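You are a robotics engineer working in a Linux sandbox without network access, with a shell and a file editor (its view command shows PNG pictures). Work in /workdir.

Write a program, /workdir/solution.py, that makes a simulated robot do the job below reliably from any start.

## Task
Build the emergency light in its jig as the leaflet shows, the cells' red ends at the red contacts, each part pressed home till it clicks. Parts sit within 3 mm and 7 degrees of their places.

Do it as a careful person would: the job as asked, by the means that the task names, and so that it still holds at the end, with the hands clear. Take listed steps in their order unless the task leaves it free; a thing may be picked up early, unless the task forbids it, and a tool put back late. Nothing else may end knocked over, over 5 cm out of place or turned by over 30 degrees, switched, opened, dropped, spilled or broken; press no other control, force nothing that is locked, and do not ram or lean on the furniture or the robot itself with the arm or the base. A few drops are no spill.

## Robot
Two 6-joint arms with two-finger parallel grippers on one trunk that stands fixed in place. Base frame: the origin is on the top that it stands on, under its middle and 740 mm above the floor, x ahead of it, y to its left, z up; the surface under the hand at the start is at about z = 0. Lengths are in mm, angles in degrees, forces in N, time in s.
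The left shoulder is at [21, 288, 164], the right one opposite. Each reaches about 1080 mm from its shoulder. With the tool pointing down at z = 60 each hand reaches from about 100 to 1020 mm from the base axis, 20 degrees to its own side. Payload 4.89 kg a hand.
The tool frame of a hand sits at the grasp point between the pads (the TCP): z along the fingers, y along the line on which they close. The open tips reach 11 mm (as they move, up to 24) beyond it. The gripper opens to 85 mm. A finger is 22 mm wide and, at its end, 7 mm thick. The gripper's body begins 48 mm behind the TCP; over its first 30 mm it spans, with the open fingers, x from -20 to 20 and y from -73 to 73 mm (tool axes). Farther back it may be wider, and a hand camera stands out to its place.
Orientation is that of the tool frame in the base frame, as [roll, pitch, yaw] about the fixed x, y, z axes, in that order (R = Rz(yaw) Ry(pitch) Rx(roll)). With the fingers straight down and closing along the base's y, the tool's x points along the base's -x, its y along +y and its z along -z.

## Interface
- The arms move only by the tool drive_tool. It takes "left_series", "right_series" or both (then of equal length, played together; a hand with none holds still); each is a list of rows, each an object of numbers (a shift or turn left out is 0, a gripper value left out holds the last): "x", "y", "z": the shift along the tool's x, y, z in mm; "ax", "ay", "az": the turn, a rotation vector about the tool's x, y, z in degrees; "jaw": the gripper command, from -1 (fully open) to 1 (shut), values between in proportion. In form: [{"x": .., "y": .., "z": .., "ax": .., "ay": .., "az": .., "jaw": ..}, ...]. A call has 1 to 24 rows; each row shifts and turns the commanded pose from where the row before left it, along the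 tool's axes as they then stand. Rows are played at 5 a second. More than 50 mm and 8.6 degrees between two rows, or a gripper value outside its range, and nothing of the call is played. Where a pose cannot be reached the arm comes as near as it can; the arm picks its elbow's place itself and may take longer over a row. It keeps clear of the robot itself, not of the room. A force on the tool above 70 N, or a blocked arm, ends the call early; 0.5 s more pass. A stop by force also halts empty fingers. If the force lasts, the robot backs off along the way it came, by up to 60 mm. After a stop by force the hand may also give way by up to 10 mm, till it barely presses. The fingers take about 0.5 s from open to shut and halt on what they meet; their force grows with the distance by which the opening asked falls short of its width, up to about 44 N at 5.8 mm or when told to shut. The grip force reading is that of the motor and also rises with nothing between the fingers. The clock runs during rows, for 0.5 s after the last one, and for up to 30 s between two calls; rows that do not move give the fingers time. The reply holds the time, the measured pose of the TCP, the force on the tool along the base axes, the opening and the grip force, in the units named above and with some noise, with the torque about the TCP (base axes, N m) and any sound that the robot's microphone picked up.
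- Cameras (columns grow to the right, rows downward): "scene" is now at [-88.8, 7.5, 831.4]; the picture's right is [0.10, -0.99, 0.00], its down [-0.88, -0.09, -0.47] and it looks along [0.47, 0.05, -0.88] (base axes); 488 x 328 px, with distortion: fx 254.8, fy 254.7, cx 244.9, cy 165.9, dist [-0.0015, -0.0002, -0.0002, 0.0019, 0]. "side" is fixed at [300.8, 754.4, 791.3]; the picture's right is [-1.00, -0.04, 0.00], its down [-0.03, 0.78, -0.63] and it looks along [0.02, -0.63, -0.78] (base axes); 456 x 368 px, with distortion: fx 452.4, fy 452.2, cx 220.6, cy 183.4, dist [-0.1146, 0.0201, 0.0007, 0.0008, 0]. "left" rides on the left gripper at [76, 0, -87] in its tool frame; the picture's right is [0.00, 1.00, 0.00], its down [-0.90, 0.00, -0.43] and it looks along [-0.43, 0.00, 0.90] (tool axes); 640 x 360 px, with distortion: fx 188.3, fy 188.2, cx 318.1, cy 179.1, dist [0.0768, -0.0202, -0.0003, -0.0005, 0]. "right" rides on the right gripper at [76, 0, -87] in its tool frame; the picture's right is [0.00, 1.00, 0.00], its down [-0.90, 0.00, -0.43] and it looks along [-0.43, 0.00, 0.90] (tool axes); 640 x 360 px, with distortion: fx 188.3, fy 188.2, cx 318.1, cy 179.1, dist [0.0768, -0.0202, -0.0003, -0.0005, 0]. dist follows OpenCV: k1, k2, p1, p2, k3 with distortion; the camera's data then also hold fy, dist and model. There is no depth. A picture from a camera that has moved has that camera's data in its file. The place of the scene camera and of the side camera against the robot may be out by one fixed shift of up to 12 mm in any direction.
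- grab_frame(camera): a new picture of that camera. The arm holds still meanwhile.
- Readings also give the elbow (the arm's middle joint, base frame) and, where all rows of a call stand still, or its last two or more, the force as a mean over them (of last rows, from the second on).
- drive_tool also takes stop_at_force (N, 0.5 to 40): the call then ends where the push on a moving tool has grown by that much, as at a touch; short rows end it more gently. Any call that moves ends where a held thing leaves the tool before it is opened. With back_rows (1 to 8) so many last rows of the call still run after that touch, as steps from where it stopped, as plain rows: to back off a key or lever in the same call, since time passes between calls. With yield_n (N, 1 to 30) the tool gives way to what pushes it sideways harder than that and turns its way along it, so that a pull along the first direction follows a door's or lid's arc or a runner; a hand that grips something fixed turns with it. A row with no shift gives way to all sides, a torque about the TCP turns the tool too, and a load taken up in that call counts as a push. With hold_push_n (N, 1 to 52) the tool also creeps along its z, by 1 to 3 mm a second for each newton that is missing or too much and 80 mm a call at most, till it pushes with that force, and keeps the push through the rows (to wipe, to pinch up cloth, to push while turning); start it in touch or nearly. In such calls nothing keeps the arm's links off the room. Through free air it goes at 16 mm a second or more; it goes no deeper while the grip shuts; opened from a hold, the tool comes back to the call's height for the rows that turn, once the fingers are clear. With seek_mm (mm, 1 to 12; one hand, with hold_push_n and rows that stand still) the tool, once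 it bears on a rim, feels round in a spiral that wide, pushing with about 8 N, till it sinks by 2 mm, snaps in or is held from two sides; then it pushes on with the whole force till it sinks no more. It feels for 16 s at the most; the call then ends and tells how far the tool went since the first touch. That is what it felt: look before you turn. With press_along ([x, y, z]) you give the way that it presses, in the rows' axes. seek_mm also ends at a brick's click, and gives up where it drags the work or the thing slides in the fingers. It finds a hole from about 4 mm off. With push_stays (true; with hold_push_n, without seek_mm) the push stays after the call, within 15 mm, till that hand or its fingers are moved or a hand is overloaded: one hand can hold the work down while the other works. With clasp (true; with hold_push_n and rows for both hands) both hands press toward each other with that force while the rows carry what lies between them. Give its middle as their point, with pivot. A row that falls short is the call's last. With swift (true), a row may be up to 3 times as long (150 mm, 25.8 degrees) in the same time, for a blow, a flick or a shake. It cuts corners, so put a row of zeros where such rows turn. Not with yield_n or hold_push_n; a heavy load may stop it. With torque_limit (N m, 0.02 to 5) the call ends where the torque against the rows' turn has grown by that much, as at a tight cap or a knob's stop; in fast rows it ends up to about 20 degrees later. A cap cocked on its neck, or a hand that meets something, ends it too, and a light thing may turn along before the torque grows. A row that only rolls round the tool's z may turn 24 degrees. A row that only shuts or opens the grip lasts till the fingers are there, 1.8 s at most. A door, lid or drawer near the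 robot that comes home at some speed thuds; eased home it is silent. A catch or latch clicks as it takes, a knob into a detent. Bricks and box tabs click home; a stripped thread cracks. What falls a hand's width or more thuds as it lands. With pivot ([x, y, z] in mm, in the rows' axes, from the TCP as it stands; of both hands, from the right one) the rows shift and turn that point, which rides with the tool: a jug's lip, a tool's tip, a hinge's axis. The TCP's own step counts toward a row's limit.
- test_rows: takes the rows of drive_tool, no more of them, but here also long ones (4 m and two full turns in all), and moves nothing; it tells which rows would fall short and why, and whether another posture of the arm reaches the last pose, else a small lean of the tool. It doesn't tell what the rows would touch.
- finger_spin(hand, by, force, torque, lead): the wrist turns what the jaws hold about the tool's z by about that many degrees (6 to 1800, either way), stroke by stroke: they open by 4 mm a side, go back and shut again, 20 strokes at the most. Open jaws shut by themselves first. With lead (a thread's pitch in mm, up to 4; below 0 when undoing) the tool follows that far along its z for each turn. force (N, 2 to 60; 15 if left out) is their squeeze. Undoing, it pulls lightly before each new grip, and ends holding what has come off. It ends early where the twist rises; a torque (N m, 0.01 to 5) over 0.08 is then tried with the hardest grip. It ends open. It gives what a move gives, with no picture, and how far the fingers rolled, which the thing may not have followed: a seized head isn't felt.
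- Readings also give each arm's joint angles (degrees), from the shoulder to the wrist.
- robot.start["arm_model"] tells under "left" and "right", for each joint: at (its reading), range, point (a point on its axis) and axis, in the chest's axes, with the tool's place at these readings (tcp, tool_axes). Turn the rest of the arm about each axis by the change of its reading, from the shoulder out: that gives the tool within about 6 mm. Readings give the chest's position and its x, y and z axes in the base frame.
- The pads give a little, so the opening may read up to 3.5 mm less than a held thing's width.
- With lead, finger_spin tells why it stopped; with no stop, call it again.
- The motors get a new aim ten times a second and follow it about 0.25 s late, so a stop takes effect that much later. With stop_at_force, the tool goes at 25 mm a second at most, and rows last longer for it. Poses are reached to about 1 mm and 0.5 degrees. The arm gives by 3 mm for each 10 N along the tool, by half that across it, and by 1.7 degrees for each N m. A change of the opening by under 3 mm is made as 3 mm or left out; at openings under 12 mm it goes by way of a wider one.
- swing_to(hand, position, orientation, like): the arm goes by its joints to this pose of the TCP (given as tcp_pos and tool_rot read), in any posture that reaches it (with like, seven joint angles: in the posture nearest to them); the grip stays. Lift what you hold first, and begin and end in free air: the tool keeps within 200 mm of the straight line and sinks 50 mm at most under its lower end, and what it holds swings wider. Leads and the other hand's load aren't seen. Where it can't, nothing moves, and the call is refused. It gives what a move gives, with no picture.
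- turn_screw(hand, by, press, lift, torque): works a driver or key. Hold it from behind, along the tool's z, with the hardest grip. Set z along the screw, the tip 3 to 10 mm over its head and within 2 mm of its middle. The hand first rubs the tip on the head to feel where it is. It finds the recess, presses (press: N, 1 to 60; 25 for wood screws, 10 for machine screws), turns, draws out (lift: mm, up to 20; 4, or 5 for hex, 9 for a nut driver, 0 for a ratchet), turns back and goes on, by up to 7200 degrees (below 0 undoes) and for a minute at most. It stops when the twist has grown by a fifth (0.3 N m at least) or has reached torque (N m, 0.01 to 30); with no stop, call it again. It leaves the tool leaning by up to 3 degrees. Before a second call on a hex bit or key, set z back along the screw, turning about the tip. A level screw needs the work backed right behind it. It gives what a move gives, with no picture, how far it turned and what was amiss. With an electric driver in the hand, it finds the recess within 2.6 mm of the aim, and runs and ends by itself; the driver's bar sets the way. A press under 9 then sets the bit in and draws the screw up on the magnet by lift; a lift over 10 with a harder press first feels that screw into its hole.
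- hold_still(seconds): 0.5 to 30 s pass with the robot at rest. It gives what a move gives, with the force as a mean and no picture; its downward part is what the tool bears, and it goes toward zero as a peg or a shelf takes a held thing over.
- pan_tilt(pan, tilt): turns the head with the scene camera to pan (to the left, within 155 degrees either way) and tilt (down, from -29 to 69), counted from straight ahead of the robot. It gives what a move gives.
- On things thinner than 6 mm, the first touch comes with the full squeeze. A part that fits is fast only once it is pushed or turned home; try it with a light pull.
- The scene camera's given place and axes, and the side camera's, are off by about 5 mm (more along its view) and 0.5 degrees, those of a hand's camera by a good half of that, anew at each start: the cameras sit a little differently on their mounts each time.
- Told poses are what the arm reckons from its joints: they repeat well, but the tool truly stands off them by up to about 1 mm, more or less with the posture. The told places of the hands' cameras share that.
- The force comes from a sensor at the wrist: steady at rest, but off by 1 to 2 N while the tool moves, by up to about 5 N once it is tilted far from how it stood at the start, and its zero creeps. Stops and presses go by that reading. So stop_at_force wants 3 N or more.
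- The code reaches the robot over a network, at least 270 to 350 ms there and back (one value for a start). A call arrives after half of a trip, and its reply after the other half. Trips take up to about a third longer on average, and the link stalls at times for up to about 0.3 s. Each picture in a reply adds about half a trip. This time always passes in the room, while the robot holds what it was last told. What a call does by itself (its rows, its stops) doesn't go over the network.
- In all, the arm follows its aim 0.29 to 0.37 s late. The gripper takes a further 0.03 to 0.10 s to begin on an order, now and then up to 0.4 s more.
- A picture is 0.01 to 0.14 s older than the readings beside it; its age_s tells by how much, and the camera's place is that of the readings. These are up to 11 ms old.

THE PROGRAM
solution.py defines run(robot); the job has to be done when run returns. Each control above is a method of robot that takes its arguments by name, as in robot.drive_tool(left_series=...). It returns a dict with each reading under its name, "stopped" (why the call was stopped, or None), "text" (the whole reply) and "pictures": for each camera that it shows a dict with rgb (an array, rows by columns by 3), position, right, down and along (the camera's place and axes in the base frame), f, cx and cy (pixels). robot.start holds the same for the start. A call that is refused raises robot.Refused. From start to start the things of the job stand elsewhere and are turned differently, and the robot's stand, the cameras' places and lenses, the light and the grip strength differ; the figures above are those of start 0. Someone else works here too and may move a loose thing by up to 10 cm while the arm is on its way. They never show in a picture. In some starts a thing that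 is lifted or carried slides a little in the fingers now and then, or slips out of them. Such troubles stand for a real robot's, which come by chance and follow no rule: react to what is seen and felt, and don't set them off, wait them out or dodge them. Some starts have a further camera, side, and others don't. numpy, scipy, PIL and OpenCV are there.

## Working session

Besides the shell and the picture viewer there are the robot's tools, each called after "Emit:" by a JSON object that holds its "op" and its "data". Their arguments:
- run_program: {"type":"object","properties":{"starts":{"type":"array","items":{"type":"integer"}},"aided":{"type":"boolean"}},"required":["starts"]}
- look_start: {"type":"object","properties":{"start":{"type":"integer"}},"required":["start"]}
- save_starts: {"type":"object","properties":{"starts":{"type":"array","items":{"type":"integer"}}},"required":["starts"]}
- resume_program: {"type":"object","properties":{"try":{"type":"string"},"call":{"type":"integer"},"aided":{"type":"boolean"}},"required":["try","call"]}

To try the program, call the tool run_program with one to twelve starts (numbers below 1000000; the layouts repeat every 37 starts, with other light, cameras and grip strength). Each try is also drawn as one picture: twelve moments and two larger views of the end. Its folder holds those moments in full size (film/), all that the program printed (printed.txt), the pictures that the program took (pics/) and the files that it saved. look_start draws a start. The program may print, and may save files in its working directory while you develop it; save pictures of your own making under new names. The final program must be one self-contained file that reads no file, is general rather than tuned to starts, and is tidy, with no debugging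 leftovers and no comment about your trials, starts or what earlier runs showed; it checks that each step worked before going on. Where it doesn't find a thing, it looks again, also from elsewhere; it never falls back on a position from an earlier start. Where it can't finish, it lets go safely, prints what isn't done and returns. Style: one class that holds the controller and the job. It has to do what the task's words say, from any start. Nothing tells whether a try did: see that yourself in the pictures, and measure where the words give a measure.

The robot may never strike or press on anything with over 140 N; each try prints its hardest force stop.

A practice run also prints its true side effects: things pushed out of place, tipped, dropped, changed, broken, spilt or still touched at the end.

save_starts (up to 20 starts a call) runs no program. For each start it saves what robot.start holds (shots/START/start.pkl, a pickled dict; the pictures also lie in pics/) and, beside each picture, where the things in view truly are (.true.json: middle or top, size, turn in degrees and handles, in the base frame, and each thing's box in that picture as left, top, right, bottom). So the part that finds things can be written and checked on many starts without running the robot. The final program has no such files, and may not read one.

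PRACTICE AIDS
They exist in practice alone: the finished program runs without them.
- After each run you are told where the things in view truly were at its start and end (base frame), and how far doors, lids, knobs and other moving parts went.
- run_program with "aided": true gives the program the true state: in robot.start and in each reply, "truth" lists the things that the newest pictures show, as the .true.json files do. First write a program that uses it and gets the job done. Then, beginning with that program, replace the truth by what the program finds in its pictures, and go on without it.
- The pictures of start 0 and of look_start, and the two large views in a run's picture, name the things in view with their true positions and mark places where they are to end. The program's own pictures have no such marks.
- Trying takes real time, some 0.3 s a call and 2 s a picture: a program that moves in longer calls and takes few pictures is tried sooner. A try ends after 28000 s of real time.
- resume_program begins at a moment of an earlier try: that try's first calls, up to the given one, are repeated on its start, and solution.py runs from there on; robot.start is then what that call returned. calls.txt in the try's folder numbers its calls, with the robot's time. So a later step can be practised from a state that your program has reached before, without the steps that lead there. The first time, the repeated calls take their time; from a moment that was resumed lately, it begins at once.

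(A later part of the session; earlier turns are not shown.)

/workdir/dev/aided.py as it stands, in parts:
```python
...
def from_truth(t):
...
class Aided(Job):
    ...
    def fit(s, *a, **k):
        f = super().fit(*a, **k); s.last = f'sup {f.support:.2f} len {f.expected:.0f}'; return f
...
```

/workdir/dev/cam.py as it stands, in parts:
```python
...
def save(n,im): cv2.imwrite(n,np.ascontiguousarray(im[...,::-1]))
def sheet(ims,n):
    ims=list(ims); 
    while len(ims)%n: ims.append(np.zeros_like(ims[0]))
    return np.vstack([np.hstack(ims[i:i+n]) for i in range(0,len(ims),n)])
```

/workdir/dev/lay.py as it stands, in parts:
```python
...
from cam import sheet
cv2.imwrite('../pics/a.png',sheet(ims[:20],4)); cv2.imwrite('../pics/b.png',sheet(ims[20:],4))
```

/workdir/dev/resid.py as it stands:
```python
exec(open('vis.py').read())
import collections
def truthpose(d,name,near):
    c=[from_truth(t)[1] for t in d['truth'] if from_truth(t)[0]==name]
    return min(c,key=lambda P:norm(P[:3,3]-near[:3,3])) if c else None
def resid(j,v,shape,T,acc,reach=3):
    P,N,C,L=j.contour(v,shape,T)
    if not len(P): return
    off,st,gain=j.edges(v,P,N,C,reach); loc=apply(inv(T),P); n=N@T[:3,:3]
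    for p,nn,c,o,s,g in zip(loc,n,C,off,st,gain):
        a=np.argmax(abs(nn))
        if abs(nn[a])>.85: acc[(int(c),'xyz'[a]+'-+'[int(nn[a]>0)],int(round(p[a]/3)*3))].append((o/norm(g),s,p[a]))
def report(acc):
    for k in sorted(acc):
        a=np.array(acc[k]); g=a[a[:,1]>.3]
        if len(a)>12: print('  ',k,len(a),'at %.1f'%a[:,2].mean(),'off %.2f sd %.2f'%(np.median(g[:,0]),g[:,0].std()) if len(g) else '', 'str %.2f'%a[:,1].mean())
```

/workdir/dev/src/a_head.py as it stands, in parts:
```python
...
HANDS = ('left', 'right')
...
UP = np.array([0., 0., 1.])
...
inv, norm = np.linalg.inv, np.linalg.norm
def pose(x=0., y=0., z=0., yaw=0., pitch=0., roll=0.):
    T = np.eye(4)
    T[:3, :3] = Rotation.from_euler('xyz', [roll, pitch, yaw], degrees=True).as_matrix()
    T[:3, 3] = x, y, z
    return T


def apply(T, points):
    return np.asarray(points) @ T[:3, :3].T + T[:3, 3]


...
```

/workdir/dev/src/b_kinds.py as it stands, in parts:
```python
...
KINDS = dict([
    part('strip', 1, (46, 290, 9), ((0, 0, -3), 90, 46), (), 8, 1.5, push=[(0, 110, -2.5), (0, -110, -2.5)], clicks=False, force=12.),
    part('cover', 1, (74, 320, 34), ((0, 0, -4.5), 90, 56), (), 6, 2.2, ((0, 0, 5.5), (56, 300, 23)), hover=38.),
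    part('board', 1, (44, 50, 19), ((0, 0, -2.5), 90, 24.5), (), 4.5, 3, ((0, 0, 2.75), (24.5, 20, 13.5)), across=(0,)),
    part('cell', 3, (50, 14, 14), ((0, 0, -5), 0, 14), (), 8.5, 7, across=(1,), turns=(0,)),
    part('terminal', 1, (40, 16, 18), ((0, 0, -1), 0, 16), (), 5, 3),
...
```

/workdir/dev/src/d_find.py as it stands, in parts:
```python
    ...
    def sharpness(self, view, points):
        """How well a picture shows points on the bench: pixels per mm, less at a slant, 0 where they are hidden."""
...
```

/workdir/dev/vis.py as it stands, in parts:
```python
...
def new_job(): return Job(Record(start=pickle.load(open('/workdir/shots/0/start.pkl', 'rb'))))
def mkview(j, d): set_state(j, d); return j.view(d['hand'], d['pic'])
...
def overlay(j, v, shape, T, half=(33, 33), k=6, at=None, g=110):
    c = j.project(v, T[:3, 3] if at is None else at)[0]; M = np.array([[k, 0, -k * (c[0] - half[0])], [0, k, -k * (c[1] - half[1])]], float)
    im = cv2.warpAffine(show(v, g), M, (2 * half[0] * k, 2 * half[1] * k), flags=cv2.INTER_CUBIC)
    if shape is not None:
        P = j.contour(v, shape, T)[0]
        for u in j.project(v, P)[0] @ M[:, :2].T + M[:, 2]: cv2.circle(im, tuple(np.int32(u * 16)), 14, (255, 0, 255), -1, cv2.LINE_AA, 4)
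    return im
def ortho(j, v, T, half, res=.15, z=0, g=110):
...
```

```bash
cd /workdir/runs; grep -E "OVERVIEW|INSPECT|LOCATE|LOAD|HOUSING|DONE|GAP|SETBACK|cpu" 019_start0/log.txt | cut -c1-150 | head -112 | sed 's/tilt //g; s/  */ /g'
```

```text
 8.8 OVERVIEW unknown unknown
 88.7 INSPECT grommet [ 0.6 -0.8 0. ] -0.6 90 sup 0.89 len 158
 93.0 LOCATE grommet [ 0.3 -1.2 0. ] -0.8 90 sup 0.82 len 167
 104.5 LOAD grommet before [ 1.2 -0.3 0.1] 164.0 90 after [ 1. -0.3 -0.1] 164.1 90 sup 0.97 len 47
 108.8 GAP -0.1
 114.8 INSPECT grommet [ 0.2 -0.5 0. ] -0.7 90 sup 0.94 len 157
 120.0 LOCATE grommet [-0.5 -0.8 0. ] 0.2 90 sup 0.89 len 108
 135.4 HOUSING [ 0.2 -0.3 0. ] -0.0 0 sup 0.80 len 582
 135.4 LOAD grommet before [0.1 0. 1. ] 0.2 0 after [0.1 0.1 1.2] 0.2 0 sup 0.70 len 54
 139.4 GAP 6.1
 150.9 GAP 1.0
 157.1 DONE grommet True True [-0.8 0.5 -0.5] -0.0 0 sup 0.70 len 101
 161.4 INSPECT grommet [0.7 0.1 0. ] -0.1 90 sup 0.87 len 158
 167.2 LOCATE grommet [-0. -1.1 0. ] -0.7 90 sup 0.72 len 167
 178.4 LOAD grommet before [ 1.2 -1.1 -0.8] -52.1 90 after [ 0.7 -0.8 -0.5] -52.0 90 sup 0.98 len 47
 182.6 GAP 0.2
 188.6 INSPECT grommet [0.7 0.1 0. ] 0.2 90 sup 0.91 len 157
 195.3 LOCATE grommet [ 0. -0.1 0. ] 0.9 90 sup 0.92 len 108
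 208.9 HOUSING [ 0.6 -0.5 0. ] -0.1 0 sup 0.66 len 917
 208.9 LOAD grommet before [0.4 0. 0.7] 0.1 0 after [ 0.4 -0.1 0.7] 0.1 0 sup 0.57 len 54
 212.9 GAP 5.6
 224.6 GAP 1.3
 230.7 DONE grommet True True [ 0.2 -0.2 -0.5] 1.9 0 sup 0.52 len 102
 SETBACK no board is to be seen
 239.8 OVERVIEW unknown unknown
 279.4 INSPECT board [-0.3 0.6 0.5] 0.0 0 sup 0.85 len 418
 283.5 LOCATE board [-0.4 1.1 0.5] 0.0 0 sup 0.82 len 419
 299.5 HOUSING [ 0.4 -0.9 0. ] -0.0 0 sup 0.88 len 532
 299.5 LOAD board before [-0.2 -1. 0.2] 0.3 0 after [ 0. -1. 0.] 0.4 0 sup 0.66 len 337
 303.3 GAP 1.5
 311.1 DONE board True True [ 0.4 -0.9 -0.5] -0.0 0 sup 0.72 len 405
 316.1 INSPECT fuse [ 1. -0.3 -0. ] 0.2 90 sup 0.84 len 120
 321.0 LOCATE fuse [ 0.6 -1.1 -0. ] -0.3 90 sup 0.91 len 133
 332.2 LOAD fuse before [ 1.4 -0.6 -0.5] -24.1 90 after [ 1.6 -0.5 -0.6] -24.0 90 sup 0.69 len 95
 336.3 GAP -0.2
 341.9 INSPECT fuse [ 0.7 0.1 -0. ] -0.2 90 sup 0.94 len 142
 346.9 LOCATE fuse [ 0.1 0.1 -0. ] -0.1 90 sup 0.79 len 127
 362.0 HOUSING [ 0.3 -0.2 0. ] -0.0 0 sup 0.73 len 1045
 362.0 LOAD fuse before [ 0.3 -0.1 0.4] -0.2 0 after [ 0.4 -0.5 0.6] -0.2 0 sup 0.67 len 106
 365.9 GAP 6.5
 373.4 DONE fuse True True [-0.7 -0.2 -0.5] -0.0 0 sup 0.69 len 127
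 378.8 INSPECT terminal [ 0.4 -0.1 -0. ] -0.2 0 sup 0.90 len 219
 382.9 LOCATE terminal [ 0.4 -1.3 -0. ] -0.3 0 sup 0.94 len 201
 398.3 HOUSING [0.2 0.5 0. ] -0.1 0 sup 0.74 len 1596
 398.3 LOAD terminal before [1.5 0.3 0.2] 0.0 0 after [ 1.4 0.4 -0.1] -0.0 0 sup 0.81 len 141
 402.3 GAP 1.1
 409.8 DONE terminal True True [ 0.3 -1.5 0. ] -0.1 0 sup 0.88 len 202
 418.1 INSPECT cell [ 0.5 -0. 0. ] 0.1 8 sup 0.85 len 185
 421.2 LOCATE cell [0.8 0.3 0. ] 0.0 8 sup 0.63 len 190
 432.7 HOUSING [ 0.6 -0.6 0. ] 0.1 0 sup 0.70 len 2017
 432.7 LOAD cell before [ 1.5 -0.2 0. ] -0.1 7 after [ 0.8 -0.2 0.2] -0.0 7 sup 0.66 len 137
 436.5 GAP 6.4
 443.9 DONE cell True True [ 0.6 -0.6 -0. ] 0.1 8 sup 0.59 len 192
 451.7 OVERVIEW unknown unknown
 456.4 INSPECT cell [ 1. -0.4 0. ] -0.2 0 sup 0.91 len 184
 459.7 LOCATE cell [ 1.2 -0.9 0. ] 0.0 0 sup 0.81 len 170
 476.8 HOUSING [-1. -0.6 0. ] 0.2 0 sup 0.67 len 1905
 476.8 LOAD cell before [-0.9 -0.6 1. ] 0.1 1 after [-0.6 -0.7 0.8] 0.1 1 sup 0.63 len 108
 480.7 GAP 5.6
 488.1 DONE cell True True [-0.8 -0.6 0. ] 0.2 0 sup 0.65 len 168
 495.4 INSPECT cell [ 1.2 -0.5 0. ] 0.1 10 sup 0.84 len 186
 497.9 LOCATE cell [ 1.2 -0.6 0. ] -0.1 10 sup 0.63 len 190
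 509.2 HOUSING [ 0.3 -0.5 0. ] 0.1 0 sup 0.66 len 1807
 509.2 LOAD cell before [1.3 0. 0.7] 0.2 10 after [0.9 0.1 0.9] 0.3 10 sup 0.70 len 135
 513.2 GAP 5.9
 520.5 DONE cell True True [ 0.4 -0.5 0. ] 0.1 10 sup 0.60 len 191
 529.5 INSPECT strip [ 0.3 0.2 -0.5] -0.4 0 sup 0.88 len 720
 532.6 LOCATE strip [ 0.5 -0.2 -0.5] -0.4 0 sup 0.87 len 551
 543.1 HOUSING [-0.3 -0.5 0. ] -0.0 0 sup 0.99 len 179
 543.1 LOAD strip before [-0.5 0.3 0.2] 0.2 0 after [-0.4 -0.2 0.1] 0.2 0 sup 0.83 len 475
 547.5 GAP 0.0
 561.2 GAP 0.1
 573.6 GAP 0.2
 579.7 DONE strip True False [-0.3 -0.5 -0.5] -0.0 0 sup 0.88 len 783
 588.3 INSPECT cap [ 0.5 0.2 -0.5] 0.0 0 sup 0.97 len 51
 597.8 LOCATE cap [ 0.2 -0.9 -0.5] 0.0 0 sup 0.88 len 53
 608.9 HOUSING [ 0.3 -0.1 0. ] 0.0 0 sup 0.76 len 1730
 608.9 LOAD cap before [ 1.6 -0.1 -0.6] 0.0 0 after [ 1.5 -0. -0.6] 0.0 0 sup 0.90 len 31
 612.6 GAP 5.8
 614.1 HOUSING [ 0.2 -0.1 0. ] 0.0 0 sup 0.76 len 1732
 614.1 LOAD cap before [ 1.5 -0. -0.2] 0.0 1 after [ 1.5 -0. -0.3] 0.0 1 sup 0.84 len 34
 618.2 GAP 1.3
 624.1 DONE cap True True [ 1.2 -0.1 -0.5] 0.0 0 sup 0.71 len 53
 632.5 INSPECT dome [ 0.9 -0.4 0. ] 0.0 0 sup 0.88 len 114
 635.0 LOCATE dome [1.8 0.3 0. ] 0.0 0 sup 0.68 len 110
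 647.6 HOUSING [ 0.2 -0.1 0. ] 0.1 0 sup 0.75 len 1779
 647.6 LOAD dome before [ 1.2 0.6 -0.1] 0.0 0 after [ 1.2 0.6 -0.1] 0.0 0 sup 0.36 len 94
 651.7 GAP 1.5
 659.2 DONE dome True True [ 1.1 -0.1 0. ] 0.0 0 sup 0.39 len 111
 667.6 OVERVIEW unknown unknown
 672.3 INSPECT dome [ 0.6 -0.3 0. ] 0.0 0 sup 0.90 len 113
 691.2 LOCATE dome [ 0.8 -0.4 0. ] 0.0 0 sup 0.95 len 105
 702.1 LOAD dome before [ 0.6 0.1 -0.5] 0.0 0 after [ 0.9 0.4 -0.1] 0.0 0 sup 0.60 len 97
 706.5 GAP 0.5
 711.8 INSPECT dome [ 1.1 -0.1 0. ] 0.0 0 sup 0.87 len 114
 715.0 LOCATE dome [ 1.6 -0.1 0. ] 0.0 0 sup 0.76 len 110
 725.5 HOUSING [-0.1 0.1 0. ] 0.2 0 sup 0.73 len 1787
 725.5 LOAD dome before [ 1.5 -0.2 -0.5] 0.0 0 after [ 1.5 -0.2 -0.5] 0.0 0 sup 0.38 len 88
 729.6 GAP 1.3
 744.6 GAP 1.7
 752.2 DONE dome True True [1.1 0.1 0. ] 0.0 0 sup 0.44 len 104
 759.6 OVERVIEW unknown unknown
 764.8 INSPECT cover [ 0.3 -2.3 -0. ] 0.4 0 sup 0.76 len 977
 768.6 LOCATE cover [ 0.3 -3.4 -0. ] 0.4 0 sup 0.63 len 976
 779.6 HOUSING [-0.1 -0.9 0. ] 0.2 0 sup 0.42 len 128
 779.6 LOAD cover before [ 0.3 -4. -0.1] -0.0 1 after [ 0.7 -4. -0.2] -0.3 1 sup 0.51 len 763
 783.6 GAP 5.7
 791.1 HOUSING [-0.1 0.1 0. ] 0.2 0 sup 0.40 len 123
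 791.1 LOAD cover before [-0.1 -3.7 -0.1] 0.2 2 after [-0.2 -3.7 -0.2] 0.3 2 sup 0.49 len 759
 795.2 GAP 4.7
 812.0 GAP 3.0
 836.0 LOAD cover before [ 0. -2.9 0.7] 0.1 1 after [ 0.1 -4. -0.6] -0.3 1 sup 0.56 len 769
```

```bash
cd /workdir/runs; grep -h "STOCK" 019_start*/log.txt | cut -c1-24 | tr '\n' ';'; echo; echo == 2; grep -B12 -A14 -m1 "SETBACK" 019_start2/log.txt | cut -c1-260; echo == 1; grep -E "grommet|strip|GAP|SETB|HOUS" 019_start1/log.txt | grep -v STOCK | cut -c1-130 | sed 's/tilt //g; s/  */ /g' | awk 'NR<26 || /strip/' | head -40; grep -B9 -m1 "strip is not home" 019_start1/log.txt | cut -c1-150; grep cpu 019*/log.txt
```

```text
  39.1 STOCK 6 False [(';  80.4 STOCK 12 False [(; 268.4 STOCK 6 True [('s; 879.9 STOCK 6 True [('c; 991.7 STOCK 6 True [('c;1103.4 STOCK 6 True [('c;1216.9 STOCK 6 True [('c;1334.8 STOCK 6 True [('c;1448.0 STOCK 6 True [('c;  38.1 STOCK 6 True [('s; 136.4 STOCK 6 True [('s; 601.0 STOCK 6 False [('; 650.5 STOCK 14 False [(; 686.8 STOCK 6 False [('; 737.5 STOCK 14 False [(; 773.6 STOCK 6 False [('; 824.3 STOCK 14 False [(; 860.6 STOCK 6 False [('; 909.7 STOCK 14 False [(; 945.9 STOCK 6 False [('; 996.8 STOCK 14 False [(;1033.0 STOCK 6 False [(';1081.8 STOCK 14 False [(;  36.3 STOCK 6 True [('s; 265.5 STOCK 5 False [('; 324.9 STOCK 13 False [(; 357.9 STOCK 5 False [('; 417.8 STOCK 13 False [(; 451.0 STOCK 5 False [('; 501.9 STOCK 12 False [(; 533.5 STOCK 5 False [('; 604.3 STOCK 13 False [(; 637.8 STOCK 5 False [('; 706.4 STOCK 15 False [(; 738.8 STOCK 5 False [('; 805.4 STOCK 13 False [(;  38.5 STOCK 6 False [(';  92.2 STOCK 14 True [('; 828.8 STOCK 6 True [('c; 915.0 STOCK 6 True [('c; 999.5 STOCK 6 True [('c;1084.6 STOCK 6 True [('c;1169.2 STOCK 6 True [('c;1261.0 STOCK 6 True [('c;
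== 2
 217.4     l 10 [442.3, 293.7, 60.3] [179.8, -19.9, -179.9] F [-0.5, 0.7, 0.3] w 84.9
 217.4 look 31 inspect
 217.4 INSPECT board [-0.1 -0.4  0.5] 0.4 tilt 0 sup 0.81 len 405
 221.6     l 11 [384.0, 294.8, 72.6] [-179.8, -0.2, -102.6] F [0.6, 0.5, 0.4] w 36.1
 221.6 look 32 locate
 221.6 LOCATE board [-0.1  0.8  0.5] 0.3 tilt 0 sup 0.83 len 370
 223.9     l 4 [383.5, 295.4, 46.7] [179.9, 0.3, -102.7] F [0.3, -0.1, 1.4] w 36.1
 226.0     l 6 [384.2, 295.8, 30.5] [-179.9, -0.2, -102.7] F [0.7, 0.0, 0.3] w 36.1
 227.4     l 1 [384.2, 295.7, 30.6] [-179.9, -0.2, -102.7] F [0.4, 0.4, 1.4] w 23.9
 229.5     l 4 [384.4, 295.5, 58.3] [-179.9, -0.2, -102.7] F [-0.2, 0.5, -1.1] w 23.9
 229.5 TAKE board ('left', 180, 0) True 12 True
 235.8     l 26 [350.7, 91.5, 89.1] [-179.8, -0.1, 89.9] F [-0.1, 0.8, 0.2] w 0.0 stopped in row 24 (left hand): the held thing left the tool; the commanded pose is now the measured one
       SETBACK the left hand was stopped on its way
 235.8 STEP
 240.7     l 18 [420.3, 399.4, 429.7] [179.8, 0.2, -179.9] F [0.1, 0.0, -0.1] w 0.0
 242.5     l 1 [420.4, 399.3, 429.6] [179.8, 0.2, 180.0] F [0.5, -0.3, 0.0] w 84.9
 243.6     r 1 [400.4, -287.9, 430.5] [179.8, -0.1, 179.7] F [0.7, -0.4, 0.6] w 85.1
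 243.6 look 33 overview
 243.6 look 34 overview
 243.6 OVERVIEW unknown unknown
 248.9     l 13 [117.0, 122.5, 202.4] [-179.9, -20.0, 120.0] F [0.5, 0.7, 0.6] w 84.9
 248.9 look 35 look_round
 253.4     l 13 [420.9, 400.5, 429.1] [-179.8, -0.1, 179.9] F [0.7, 0.7, -0.9] w 84.9
 257.0     r 11 [141.8, -126.3, 174.7] [179.9, -35.0, -120.1] F [0.6, -0.2, -2.0] w 85.1
 257.0 look 36 look_round
 261.1     r 11 [399.9, -285.5, 430.5] [179.9, -0.1, -179.9] F [0.5, 0.0, 0.0] w 85.1
 265.5     l 15 [103.8, 635.9, 199.7] [-179.8, -20.0, -90.0] F [0.1, 0.3, 0.9] w 84.9
== 1
 46.7 INSPECT grommet [-0.2 -0.4 0. ] -0.3 90 sup 0.88 len 152
 55.4 LOCATE grommet [-1.5 -0.7 0. ] -0.1 90 sup 0.94 len 107
 62.9 TAKE grommet ('left', 0, 0) True 25 True
 72.2 HOUSING [-0.6 -1.5 0. ] 0.1 0 sup 0.79 len 557
 72.2 LOAD grommet before [-0.2 0.5 1.4] 0.1 0 after [-0.3 0.4 1.1] 0.1 0 sup 0.68 len 53
 75.5 GAP 13.7
 77.0 HOUSING [-0.6 -0.5 0. ] 0.1 2 sup 0.14 len 581
 77.0 LOAD grommet before [-1.2 0.6 1.1] 0.2 1 after [-1.2 2.7 2.7] 0.2 1 sup 0.52 len 49
 80.4 GAP 16.5
 81.7 HOUSING [-0.6 -0.5 0. ] 0.1 2 sup 0.13 len 581
 81.7 LOAD grommet before [-0.5 1.9 2.1] -0.0 3 after [-0.5 3.8 3.5] -0.0 3 sup 0.58 len 48
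 85.2 GAP 16.6
 SETBACK the grommet does not enter its seat
 93.3 LOAD grommet before [ 1.4 2.1 -0.9] 179.2 71 after [0.7 0.8 0.7] 179.2 71 sup 0.88 len 49
 97.3 GAP 3.7
 145.6 INSPECT grommet [ 0.8 -0.8 0. ] -1.2 90 sup 0.87 len 153
 151.4 LOCATE grommet [-0.2 -0.8 0. ] -0.5 90 sup 0.94 len 107
 159.0 TAKE grommet ('left', 0, 0) True 14 True
 167.1 HOUSING [-0.8 -1. 0. ] 0.1 0 sup 0.76 len 560
 167.1 LOAD grommet before [-0.8 0.9 0.7] 0.2 0 after [-0.9 1. 0.6] 0.2 0 sup 0.67 len 53
 170.8 GAP 9.8
 182.7 GAP 1.1
 187.3 DONE grommet False True [-1.2 -2.3 -0.5] 0.1 0 sup 0.74 len 87
 190.6 INSPECT grommet [ 0.5 -0.5 0. ] 0.2 90 sup 0.93 len 153
 195.9 LOCATE grommet [-0.2 0. 0. ] 0.2 90 sup 0.97 len 105
 513.2 INSPECT strip [ 1.5 -1.3 -0.5] 0.4 0 sup 0.94 len 737
 517.0 LOCATE strip [ 0.2 -0.2 -0.5] 0.3 0 sup 0.90 len 531
 525.1 TAKE strip ('right', 180, 0) True 10 True
 527.7 LOAD strip before [ 0. -0. 0.] -0.8 1 after [-0.4 0. 0.1] -0.5 1 sup 0.92 len 436
 563.8 DONE strip False False [-0.3 -0. -0.5] -0.1 0 sup 0.88 len 757
 SETBACK the strip is not home
 SETBACK no strip is to be seen
 SETBACK no strip is to be seen
 SETBACK no strip is to be seen
 SETBACK no strip is to be seen
 SETBACK no strip is to be seen
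 SETBACK no strip is to be seen
 SETBACK the strip could not be fitted
 555.8     r 4 [351.1, 79.6, 64.5] [-180.0, 0.1, 179.9] F [0.5, 0.6, 0.8] w 0.0
 557.7     r 6 [350.7, 80.4, 58.0] [-180.0, 0.1, 179.9] F [0.5, 0.1, 1.2] w 0.0 stopped in row 5 (right hand): the force on the tool changed by as muc
 557.7 GAP 0.2
 559.2     r 3 [350.7, 80.5, 57.8] [-180.0, 0.1, 179.9] F [-2.5, -3.1, 15.1] w 0.0
 560.5     r 2 [350.7, 80.5, 57.7] [-180.0, 0.1, 179.9] F [-3.7, -4.2, 20.1] w 0.0
 561.7     r 1 [350.7, 80.6, 57.9] [-180.0, 0.1, 179.9] F [-0.2, -0.4, 4.0] w 0.0
 563.8     r 6 [350.6, 80.7, 98.2] [-180.0, 0.1, 179.9] F [-0.1, 0.3, 0.1] w 0.0
 563.8 look 68 confirm
 563.8 DONE strip False False [-0.3 -0.  -0.5] -0.1 tilt 0 sup 0.88 len 757
       SETBACK the strip is not home
019_start0/log.txt:1539.4 cpu 70.384026641
019_start1/log.txt:1086.8 cpu 54.637229048
019_start2/log.txt: 812.5 cpu 75.110164117
019_start3/log.txt:1318.4 cpu 59.499736255
```

```bash
cd /workdir/dev; export OMP_NUM_THREADS=1
cat >> resid.py <<'E'
def replay(d,j=None):
    j=j or new_job(); j.mount=dict(d['mount']); j.cast=dict(d['cast']); j.housing=d['housing']; j.leaflet=d['leaflet']
    return j,mkview(j,d)
np.set_printoptions(precision=2,suppress=True,linewidth=160)
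def truemount(run,hand,names=('grommet','board','fuse','terminal','cell','cap','dome','stand','rest','strip')):
    j=new_job(); A=[];b=[]
    for f in sorted(glob.glob(f'/workdir/runs/{run}/v*.pkl')):
        if not any(k in f for k in('inspect','locate','look_round')): continue
        d=rec(f)
        if d['hand']!=hand: continue
        j,v=replay(d,j); last=d['mount'][hand]
        for t in d['truth']:
            n,T=from_truth(t)
            if n not in names or T[2,3]>14 or (abs(T[0,3]-d['housing'][0,3])<40 and abs(T[1,3]-d['housing'][1,3])<170): continue
            if j.sharpness(v,T[None,:3,3]+UP*12)[0]<.45: continue
            if n=='cell': T[2,3]=13 if T[2,3]>10 else 7
            F=j.fit([v],KINDS[n].shape,T,(2,2,.01,.01,.01,3),(3,2,1.5,1.5))
            if F.support<.6: continue
            e=F.pose[:3,3]-T[:3,3]; q=v.pose[:3,:3].T@(T[:3,3]-v.pose[:3,3]); ray=(T[:3,3]+UP*4-v.pose[:3,3]); Pm=np.eye(3)-np.outer(ray/ray[2],UP)
            fq=v.pose[:3,:3].T@(T[:3,3]-v.tool[:3,3]-v.tool[:3,2]*5)
            J=np.c_[v.pose[:3,:3], v.pose[:3,:3]@np.array([np.cross(a,fq) for a in np.eye(3)]).T*np.pi/180, np.eye(3)]
            A.append((Pm@J)[:2]); b.append(e[:2])
    A=np.vstack(A); b=np.concatenate(b); pri=np.diag(.5/np.array([2,2,2,.5,.5,.5,1,1,1]))
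    x=np.linalg.lstsq(np.vstack([A,pri]),np.r_[b,np.zeros(9)],rcond=None)[0]
    print(run,hand[0],len(b)//2,'shift',x[:3],'rot',x[3:6],'arm',x[6:],'rms %.2f -> %.2f'%(b.std(),(b-A@x).std()),'mount',last[:3,3])
E
cat > /tmp/x.py <<'E'
exec(open('resid.py').read())
for s in range(4):
    for h in HANDS: truemount(f'019_start{s}',h)
E
python3 - < /tmp/x.py
```

```text
019_start0 l 81 shift [-0.24  0.94 -0.09] rot [0.45 0.09 0.1 ] arm [ 0.19 -0.18  0.58] rms 0.98 -> 0.51 mount [-1.47 -1.05  3.  ]
019_start0 r 43 shift [ 0.44  0.51 -0.32] rot [-0.03 -0.06 -0.21] arm [ 0.38 -0.4   0.64] rms 0.99 -> 0.35 mount [ 0.81 -2.84  4.28]
019_start1 l 70 shift [-0.28  0.4  -1.01] rot [-0.06  0.34  0.07] arm [-0.22 -0.26  0.54] rms 1.35 -> 0.57 mount [-1.74  1.76 -0.8 ]
019_start1 r 76 shift [ 0.15  0.59 -0.5 ] rot [-0.23 -0.48 -0.09] arm [-0.27 -0.07  1.1 ] rms 1.71 -> 0.51 mount [ 3.99 -1.07 -2.23]
019_start2 l 80 shift [-0.12  0.6  -0.41] rot [-0.05 -0.28  0.02] arm [-0.17 -0.03  0.06] rms 0.95 -> 0.46 mount [ 4.6   0.52 -2.25]
019_start2 r 59 shift [-0.23  0.34  0.3 ] rot [-0.08  0.03 -0.33] arm [-0.64 -0.04  1.18] rms 1.00 -> 0.37 mount [-0.71 -0.63 -1.84]
019_start3 l 51 shift [-0.47  0.53 -0.45] rot [-0.19  0.42  0.  ] arm [0.22 0.21 0.94] rms 1.56 -> 0.51 mount [-4.14  1.55  5.39]
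019_start3 r 50 shift [ 0.07  0.76 -0.63] rot [-0.22 -0.26  0.06] arm [ 0.26 -0.05  0.57] rms 1.28 -> 0.46 mount [ 3.81 -1.29  3.68]
```

```bash
cd /workdir/dev; export OMP_NUM_THREADS=1; ls ../runs/019_start0/*cover* | head -9 | xargs -n1 basename | tr '\n' ' '
cat > /tmp/x.py <<'E'
exec(open('resid.py').read())
ims=[]
for pat in ['019_start0/v*inspect_cover','019_start0/v*locate_cover','019_start0/v*sight_load_cover','019_start3/v*sight_load_cover']:
    d=rec(sorted(glob.glob('/workdir/runs/'+pat+'.pkl'))[0]); j,v=replay(d)
    T=truthpose(d,'cover',d['thing'][1])
    if 'inspect' in pat: ims.append(overlay(j,v,KINDS['cover'].shape,T,(150,60),2)); continue
    im=overlay(j,v,None,T,(150,180),2,at=v.pose[:3,3]+v.pose[:3,2]*100); ims.append(im)
a=ims[0]; a=np.vstack([a,np.zeros((720-a.shape[0],600,3),np.uint8)])
cam.save('../pics/a.png', cam.sheet([a]+ims[1:],2))
E
python3 - < /tmp/x.py
```

```text
v102_inspect_cover.pkl v103_locate_cover.pkl v104_sight_load_cover.pkl v105_sight_load_cover.pkl v106_sight_load_cover.pkl v107_overview_cover.pkl v108_overview_cover.pkl v109_look_round_cover.pkl v110_look_round_cover.pkl 
```

View /workdir/pics/a.png

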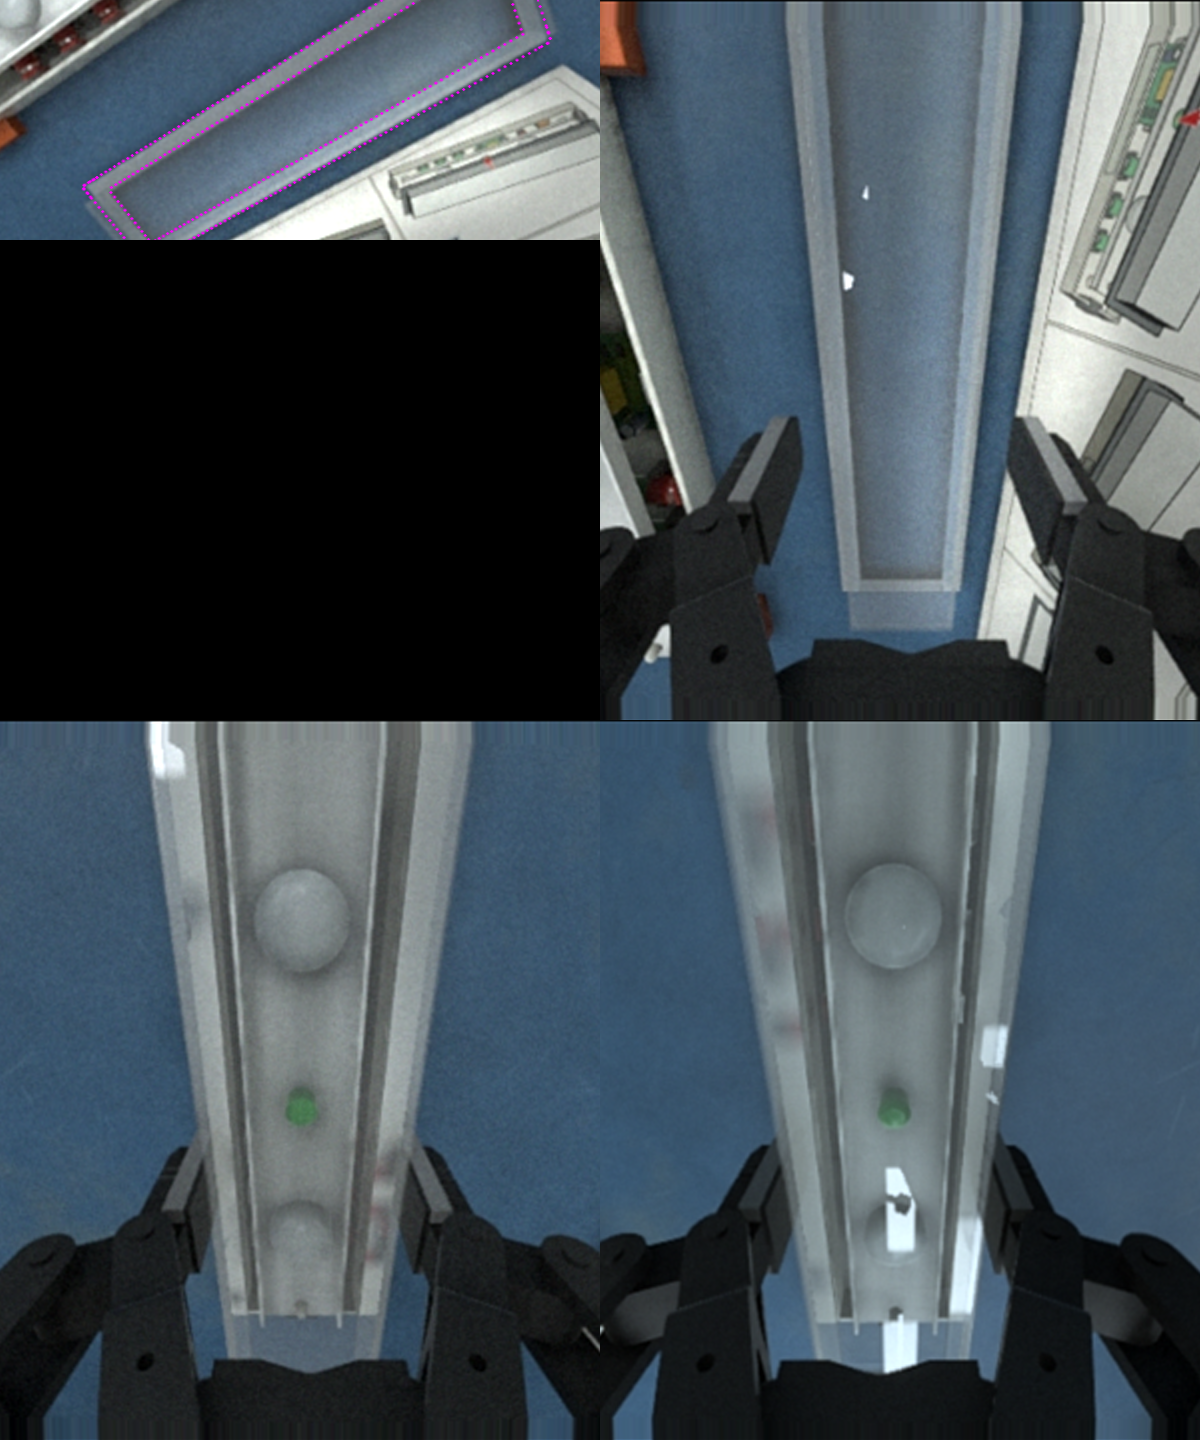

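```bash
cd /workdir/dev; export OMP_NUM_THREADS=1
cat > /tmp/x.py <<'E'
exec(open('resid.py').read())
ims=[]
fs=sorted(glob.glob('/workdir/runs/019_start0/v*inspect_cover.pkl'))[:2]+sorted(glob.glob('/workdir/runs/019_start3/v*inspect_cover.pkl'))[:2]
for f in fs:
    d=rec(f); j,v=replay(d); T=truthpose(d,'cover',d['thing'][1]); T[2,3]=0
    print(f[-30:],apply(inv(T),v.pose[:3,3]))
    for y in (160,-160):
        ims.append(ortho(j,v,T@pose(0,y),(45,30),.17,6,g=150))
cam.save('../pics/a.png', cam.sheet(ims,4))
E
python3 - < /tmp/x.py
```

```text
_start0/v102_inspect_cover.pkl [-36.47  17.78 266.82]
_start0/v113_inspect_cover.pkl [-21.85  30.91 266.82]
_start3/v093_inspect_cover.pkl [ 31.09 -14.94 265.41]
_start3/v105_inspect_cover.pkl [ 31.08  15.61 265.19]
```

View /workdir/pics/a.png

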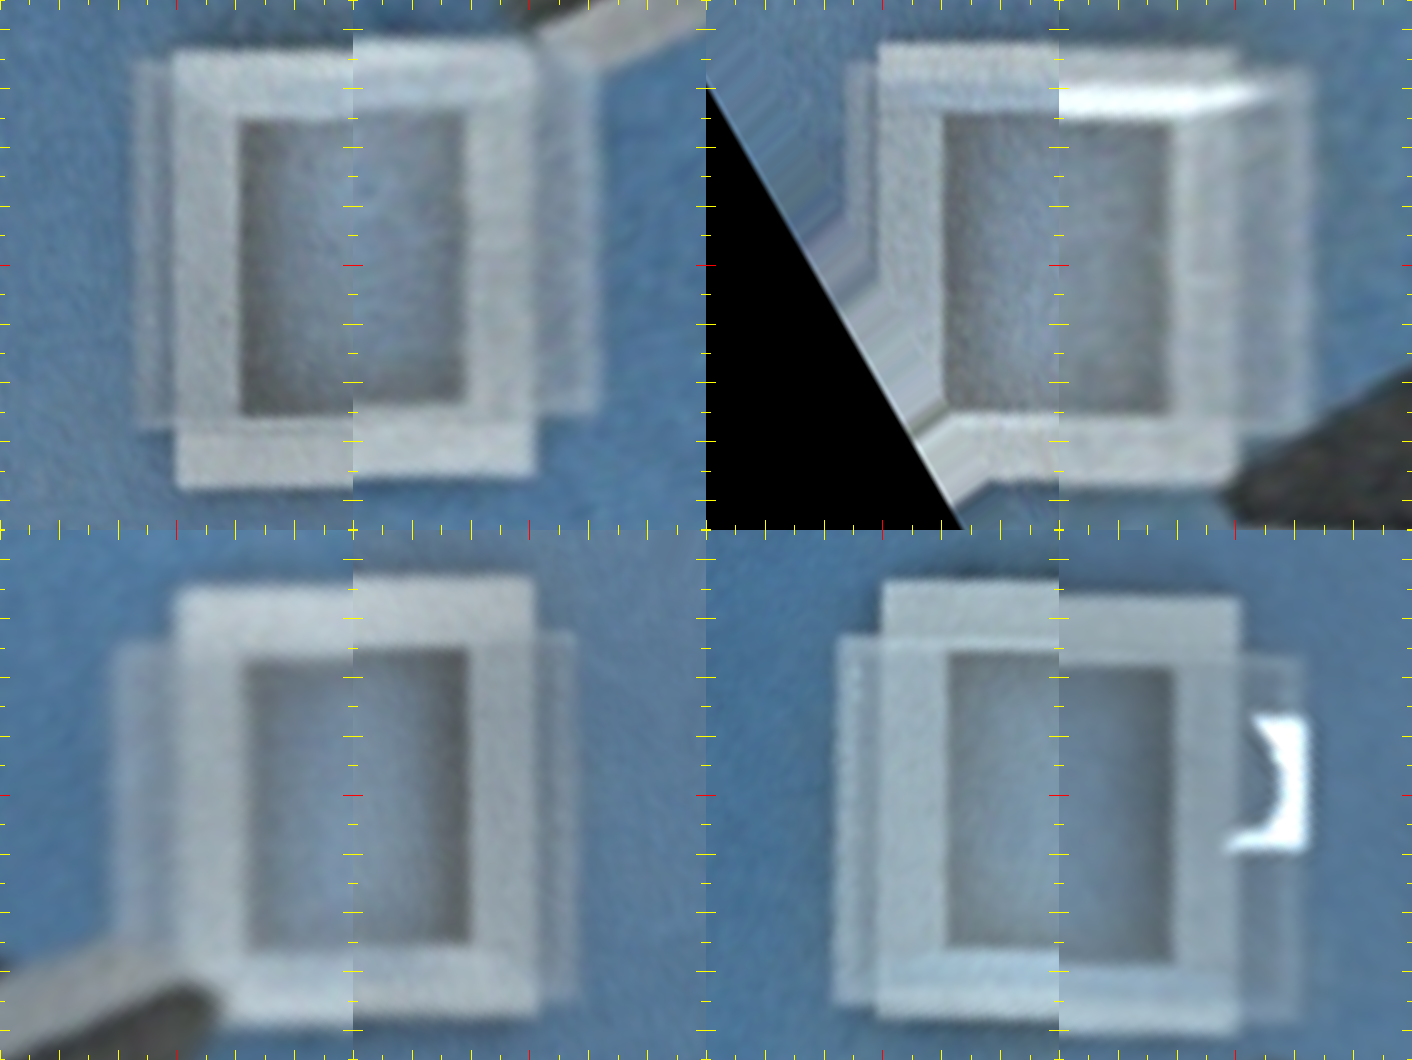

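```bash
cd /workdir/dev; export OMP_NUM_THREADS=1; awk '$1>72 && $1<98' ../runs/019_start1/log.txt | grep -E "^ *[0-9.]+ +[lr] " | cut -c1-125
cat > /tmp/x.py <<'E'
exec(open('resid.py').read())
ims=[]
for f in sorted(glob.glob('/workdir/runs/019_start1/v*sight_load_grommet.pkl'))[:3]:
    d=rec(f); j,v=replay(d); print([(t['name'],t['centre'],t['tilt']) for t in d['truth'] if 'housing' in t['name'] or 'grommet' in t['name']])
    ims.append(overlay(j,v,None,v.tool,(80,70),3,at=v.tool[:3,3]+v.tool[:3,2]*25,g=130))
cam.save('../pics/a.png', cam.sheet(ims,3))
E
python3 - < /tmp/x.py
```

```text
  72.2     l 35 [351.9, 110.1, 61.5] [179.7, 32.8, -90.1] F [1.0, 0.6, 1.0] w 20.1
  74.0     l 2 [348.5, 110.6, 52.6] [179.8, 33.3, -90.0] F [0.8, 1.6, 0.8] w 20.1
  75.5     l 9 [349.3, 110.3, 50.4] [180.0, 33.5, -89.9] F [1.1, 0.6, 0.5] w 20.1 stopped in row 3 (left hand): the force on 
  77.0     l 3 [348.9, 109.9, 61.2] [180.0, 33.7, -89.8] F [0.9, 3.7, 0.2] w 20.1
  79.1     l 3 [348.9, 110.2, 52.6] [-179.8, 33.7, -90.0] F [-0.2, 11.5, 4.4] w 20.1
  80.4     l 10 [349.4, 109.5, 51.7] [179.9, 33.5, -90.0] F [1.0, 3.6, 0.0] w 20.1 stopped in row 3 (left hand): the force on
  81.7     l 2 [349.5, 109.4, 59.8] [-179.8, 33.0, -89.9] F [3.2, 13.6, -0.4] w 20.1
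  83.8     l 3 [349.2, 106.0, 50.2] [-179.9, 33.2, -90.0] F [2.5, 15.2, 1.8] w 20.1
  85.2     l 10 [349.2, 105.5, 50.3] [-179.8, 33.2, -89.9] F [0.5, 1.1, 2.2] w 20.1 stopped in row 2 (left hand): the force o
  86.5     l 2 [349.3, 105.7, 58.7] [-179.8, 33.2, -89.9] F [1.3, 1.2, 0.3] w 20.1
  88.2     l 4 [348.7, 105.9, 83.6] [-179.8, 33.3, -89.9] F [0.4, -0.1, 0.9] w 20.1
  93.3     l 19 [359.1, 226.9, 57.4] [179.7, -57.3, -119.5] F [0.6, -0.3, -0.6] w 20.1
  95.5     l 4 [360.8, 228.0, 34.7] [-179.7, -56.7, -120.5] F [0.7, 0.6, -0.6] w 20.1
  97.3     l 7 [360.9, 228.0, 29.6] [-179.8, -56.8, -120.5] F [0.7, 0.0, -0.3] w 20.1 stopped in row 5 (left hand): the force
[('cable grommet', [352.0, 127.0, 38.0], 0), ('cable grommet', [248.0, 204.0, 6.0], 90), ('emergency light housing', [350.0, -30.0, 21.0], 0)]
[('cable grommet', [350.0, 127.0, 38.0], 1), ('cable grommet', [248.0, 204.0, 6.0], 90), ('emergency light housing', [350.0, -31.0, 25.0], 2)]
[('cable grommet', [350.0, 127.0, 37.0], 3), ('cable grommet', [248.0, 204.0, 6.0], 90), ('emergency light housing', [350.0, -31.0, 25.0], 2)]
```

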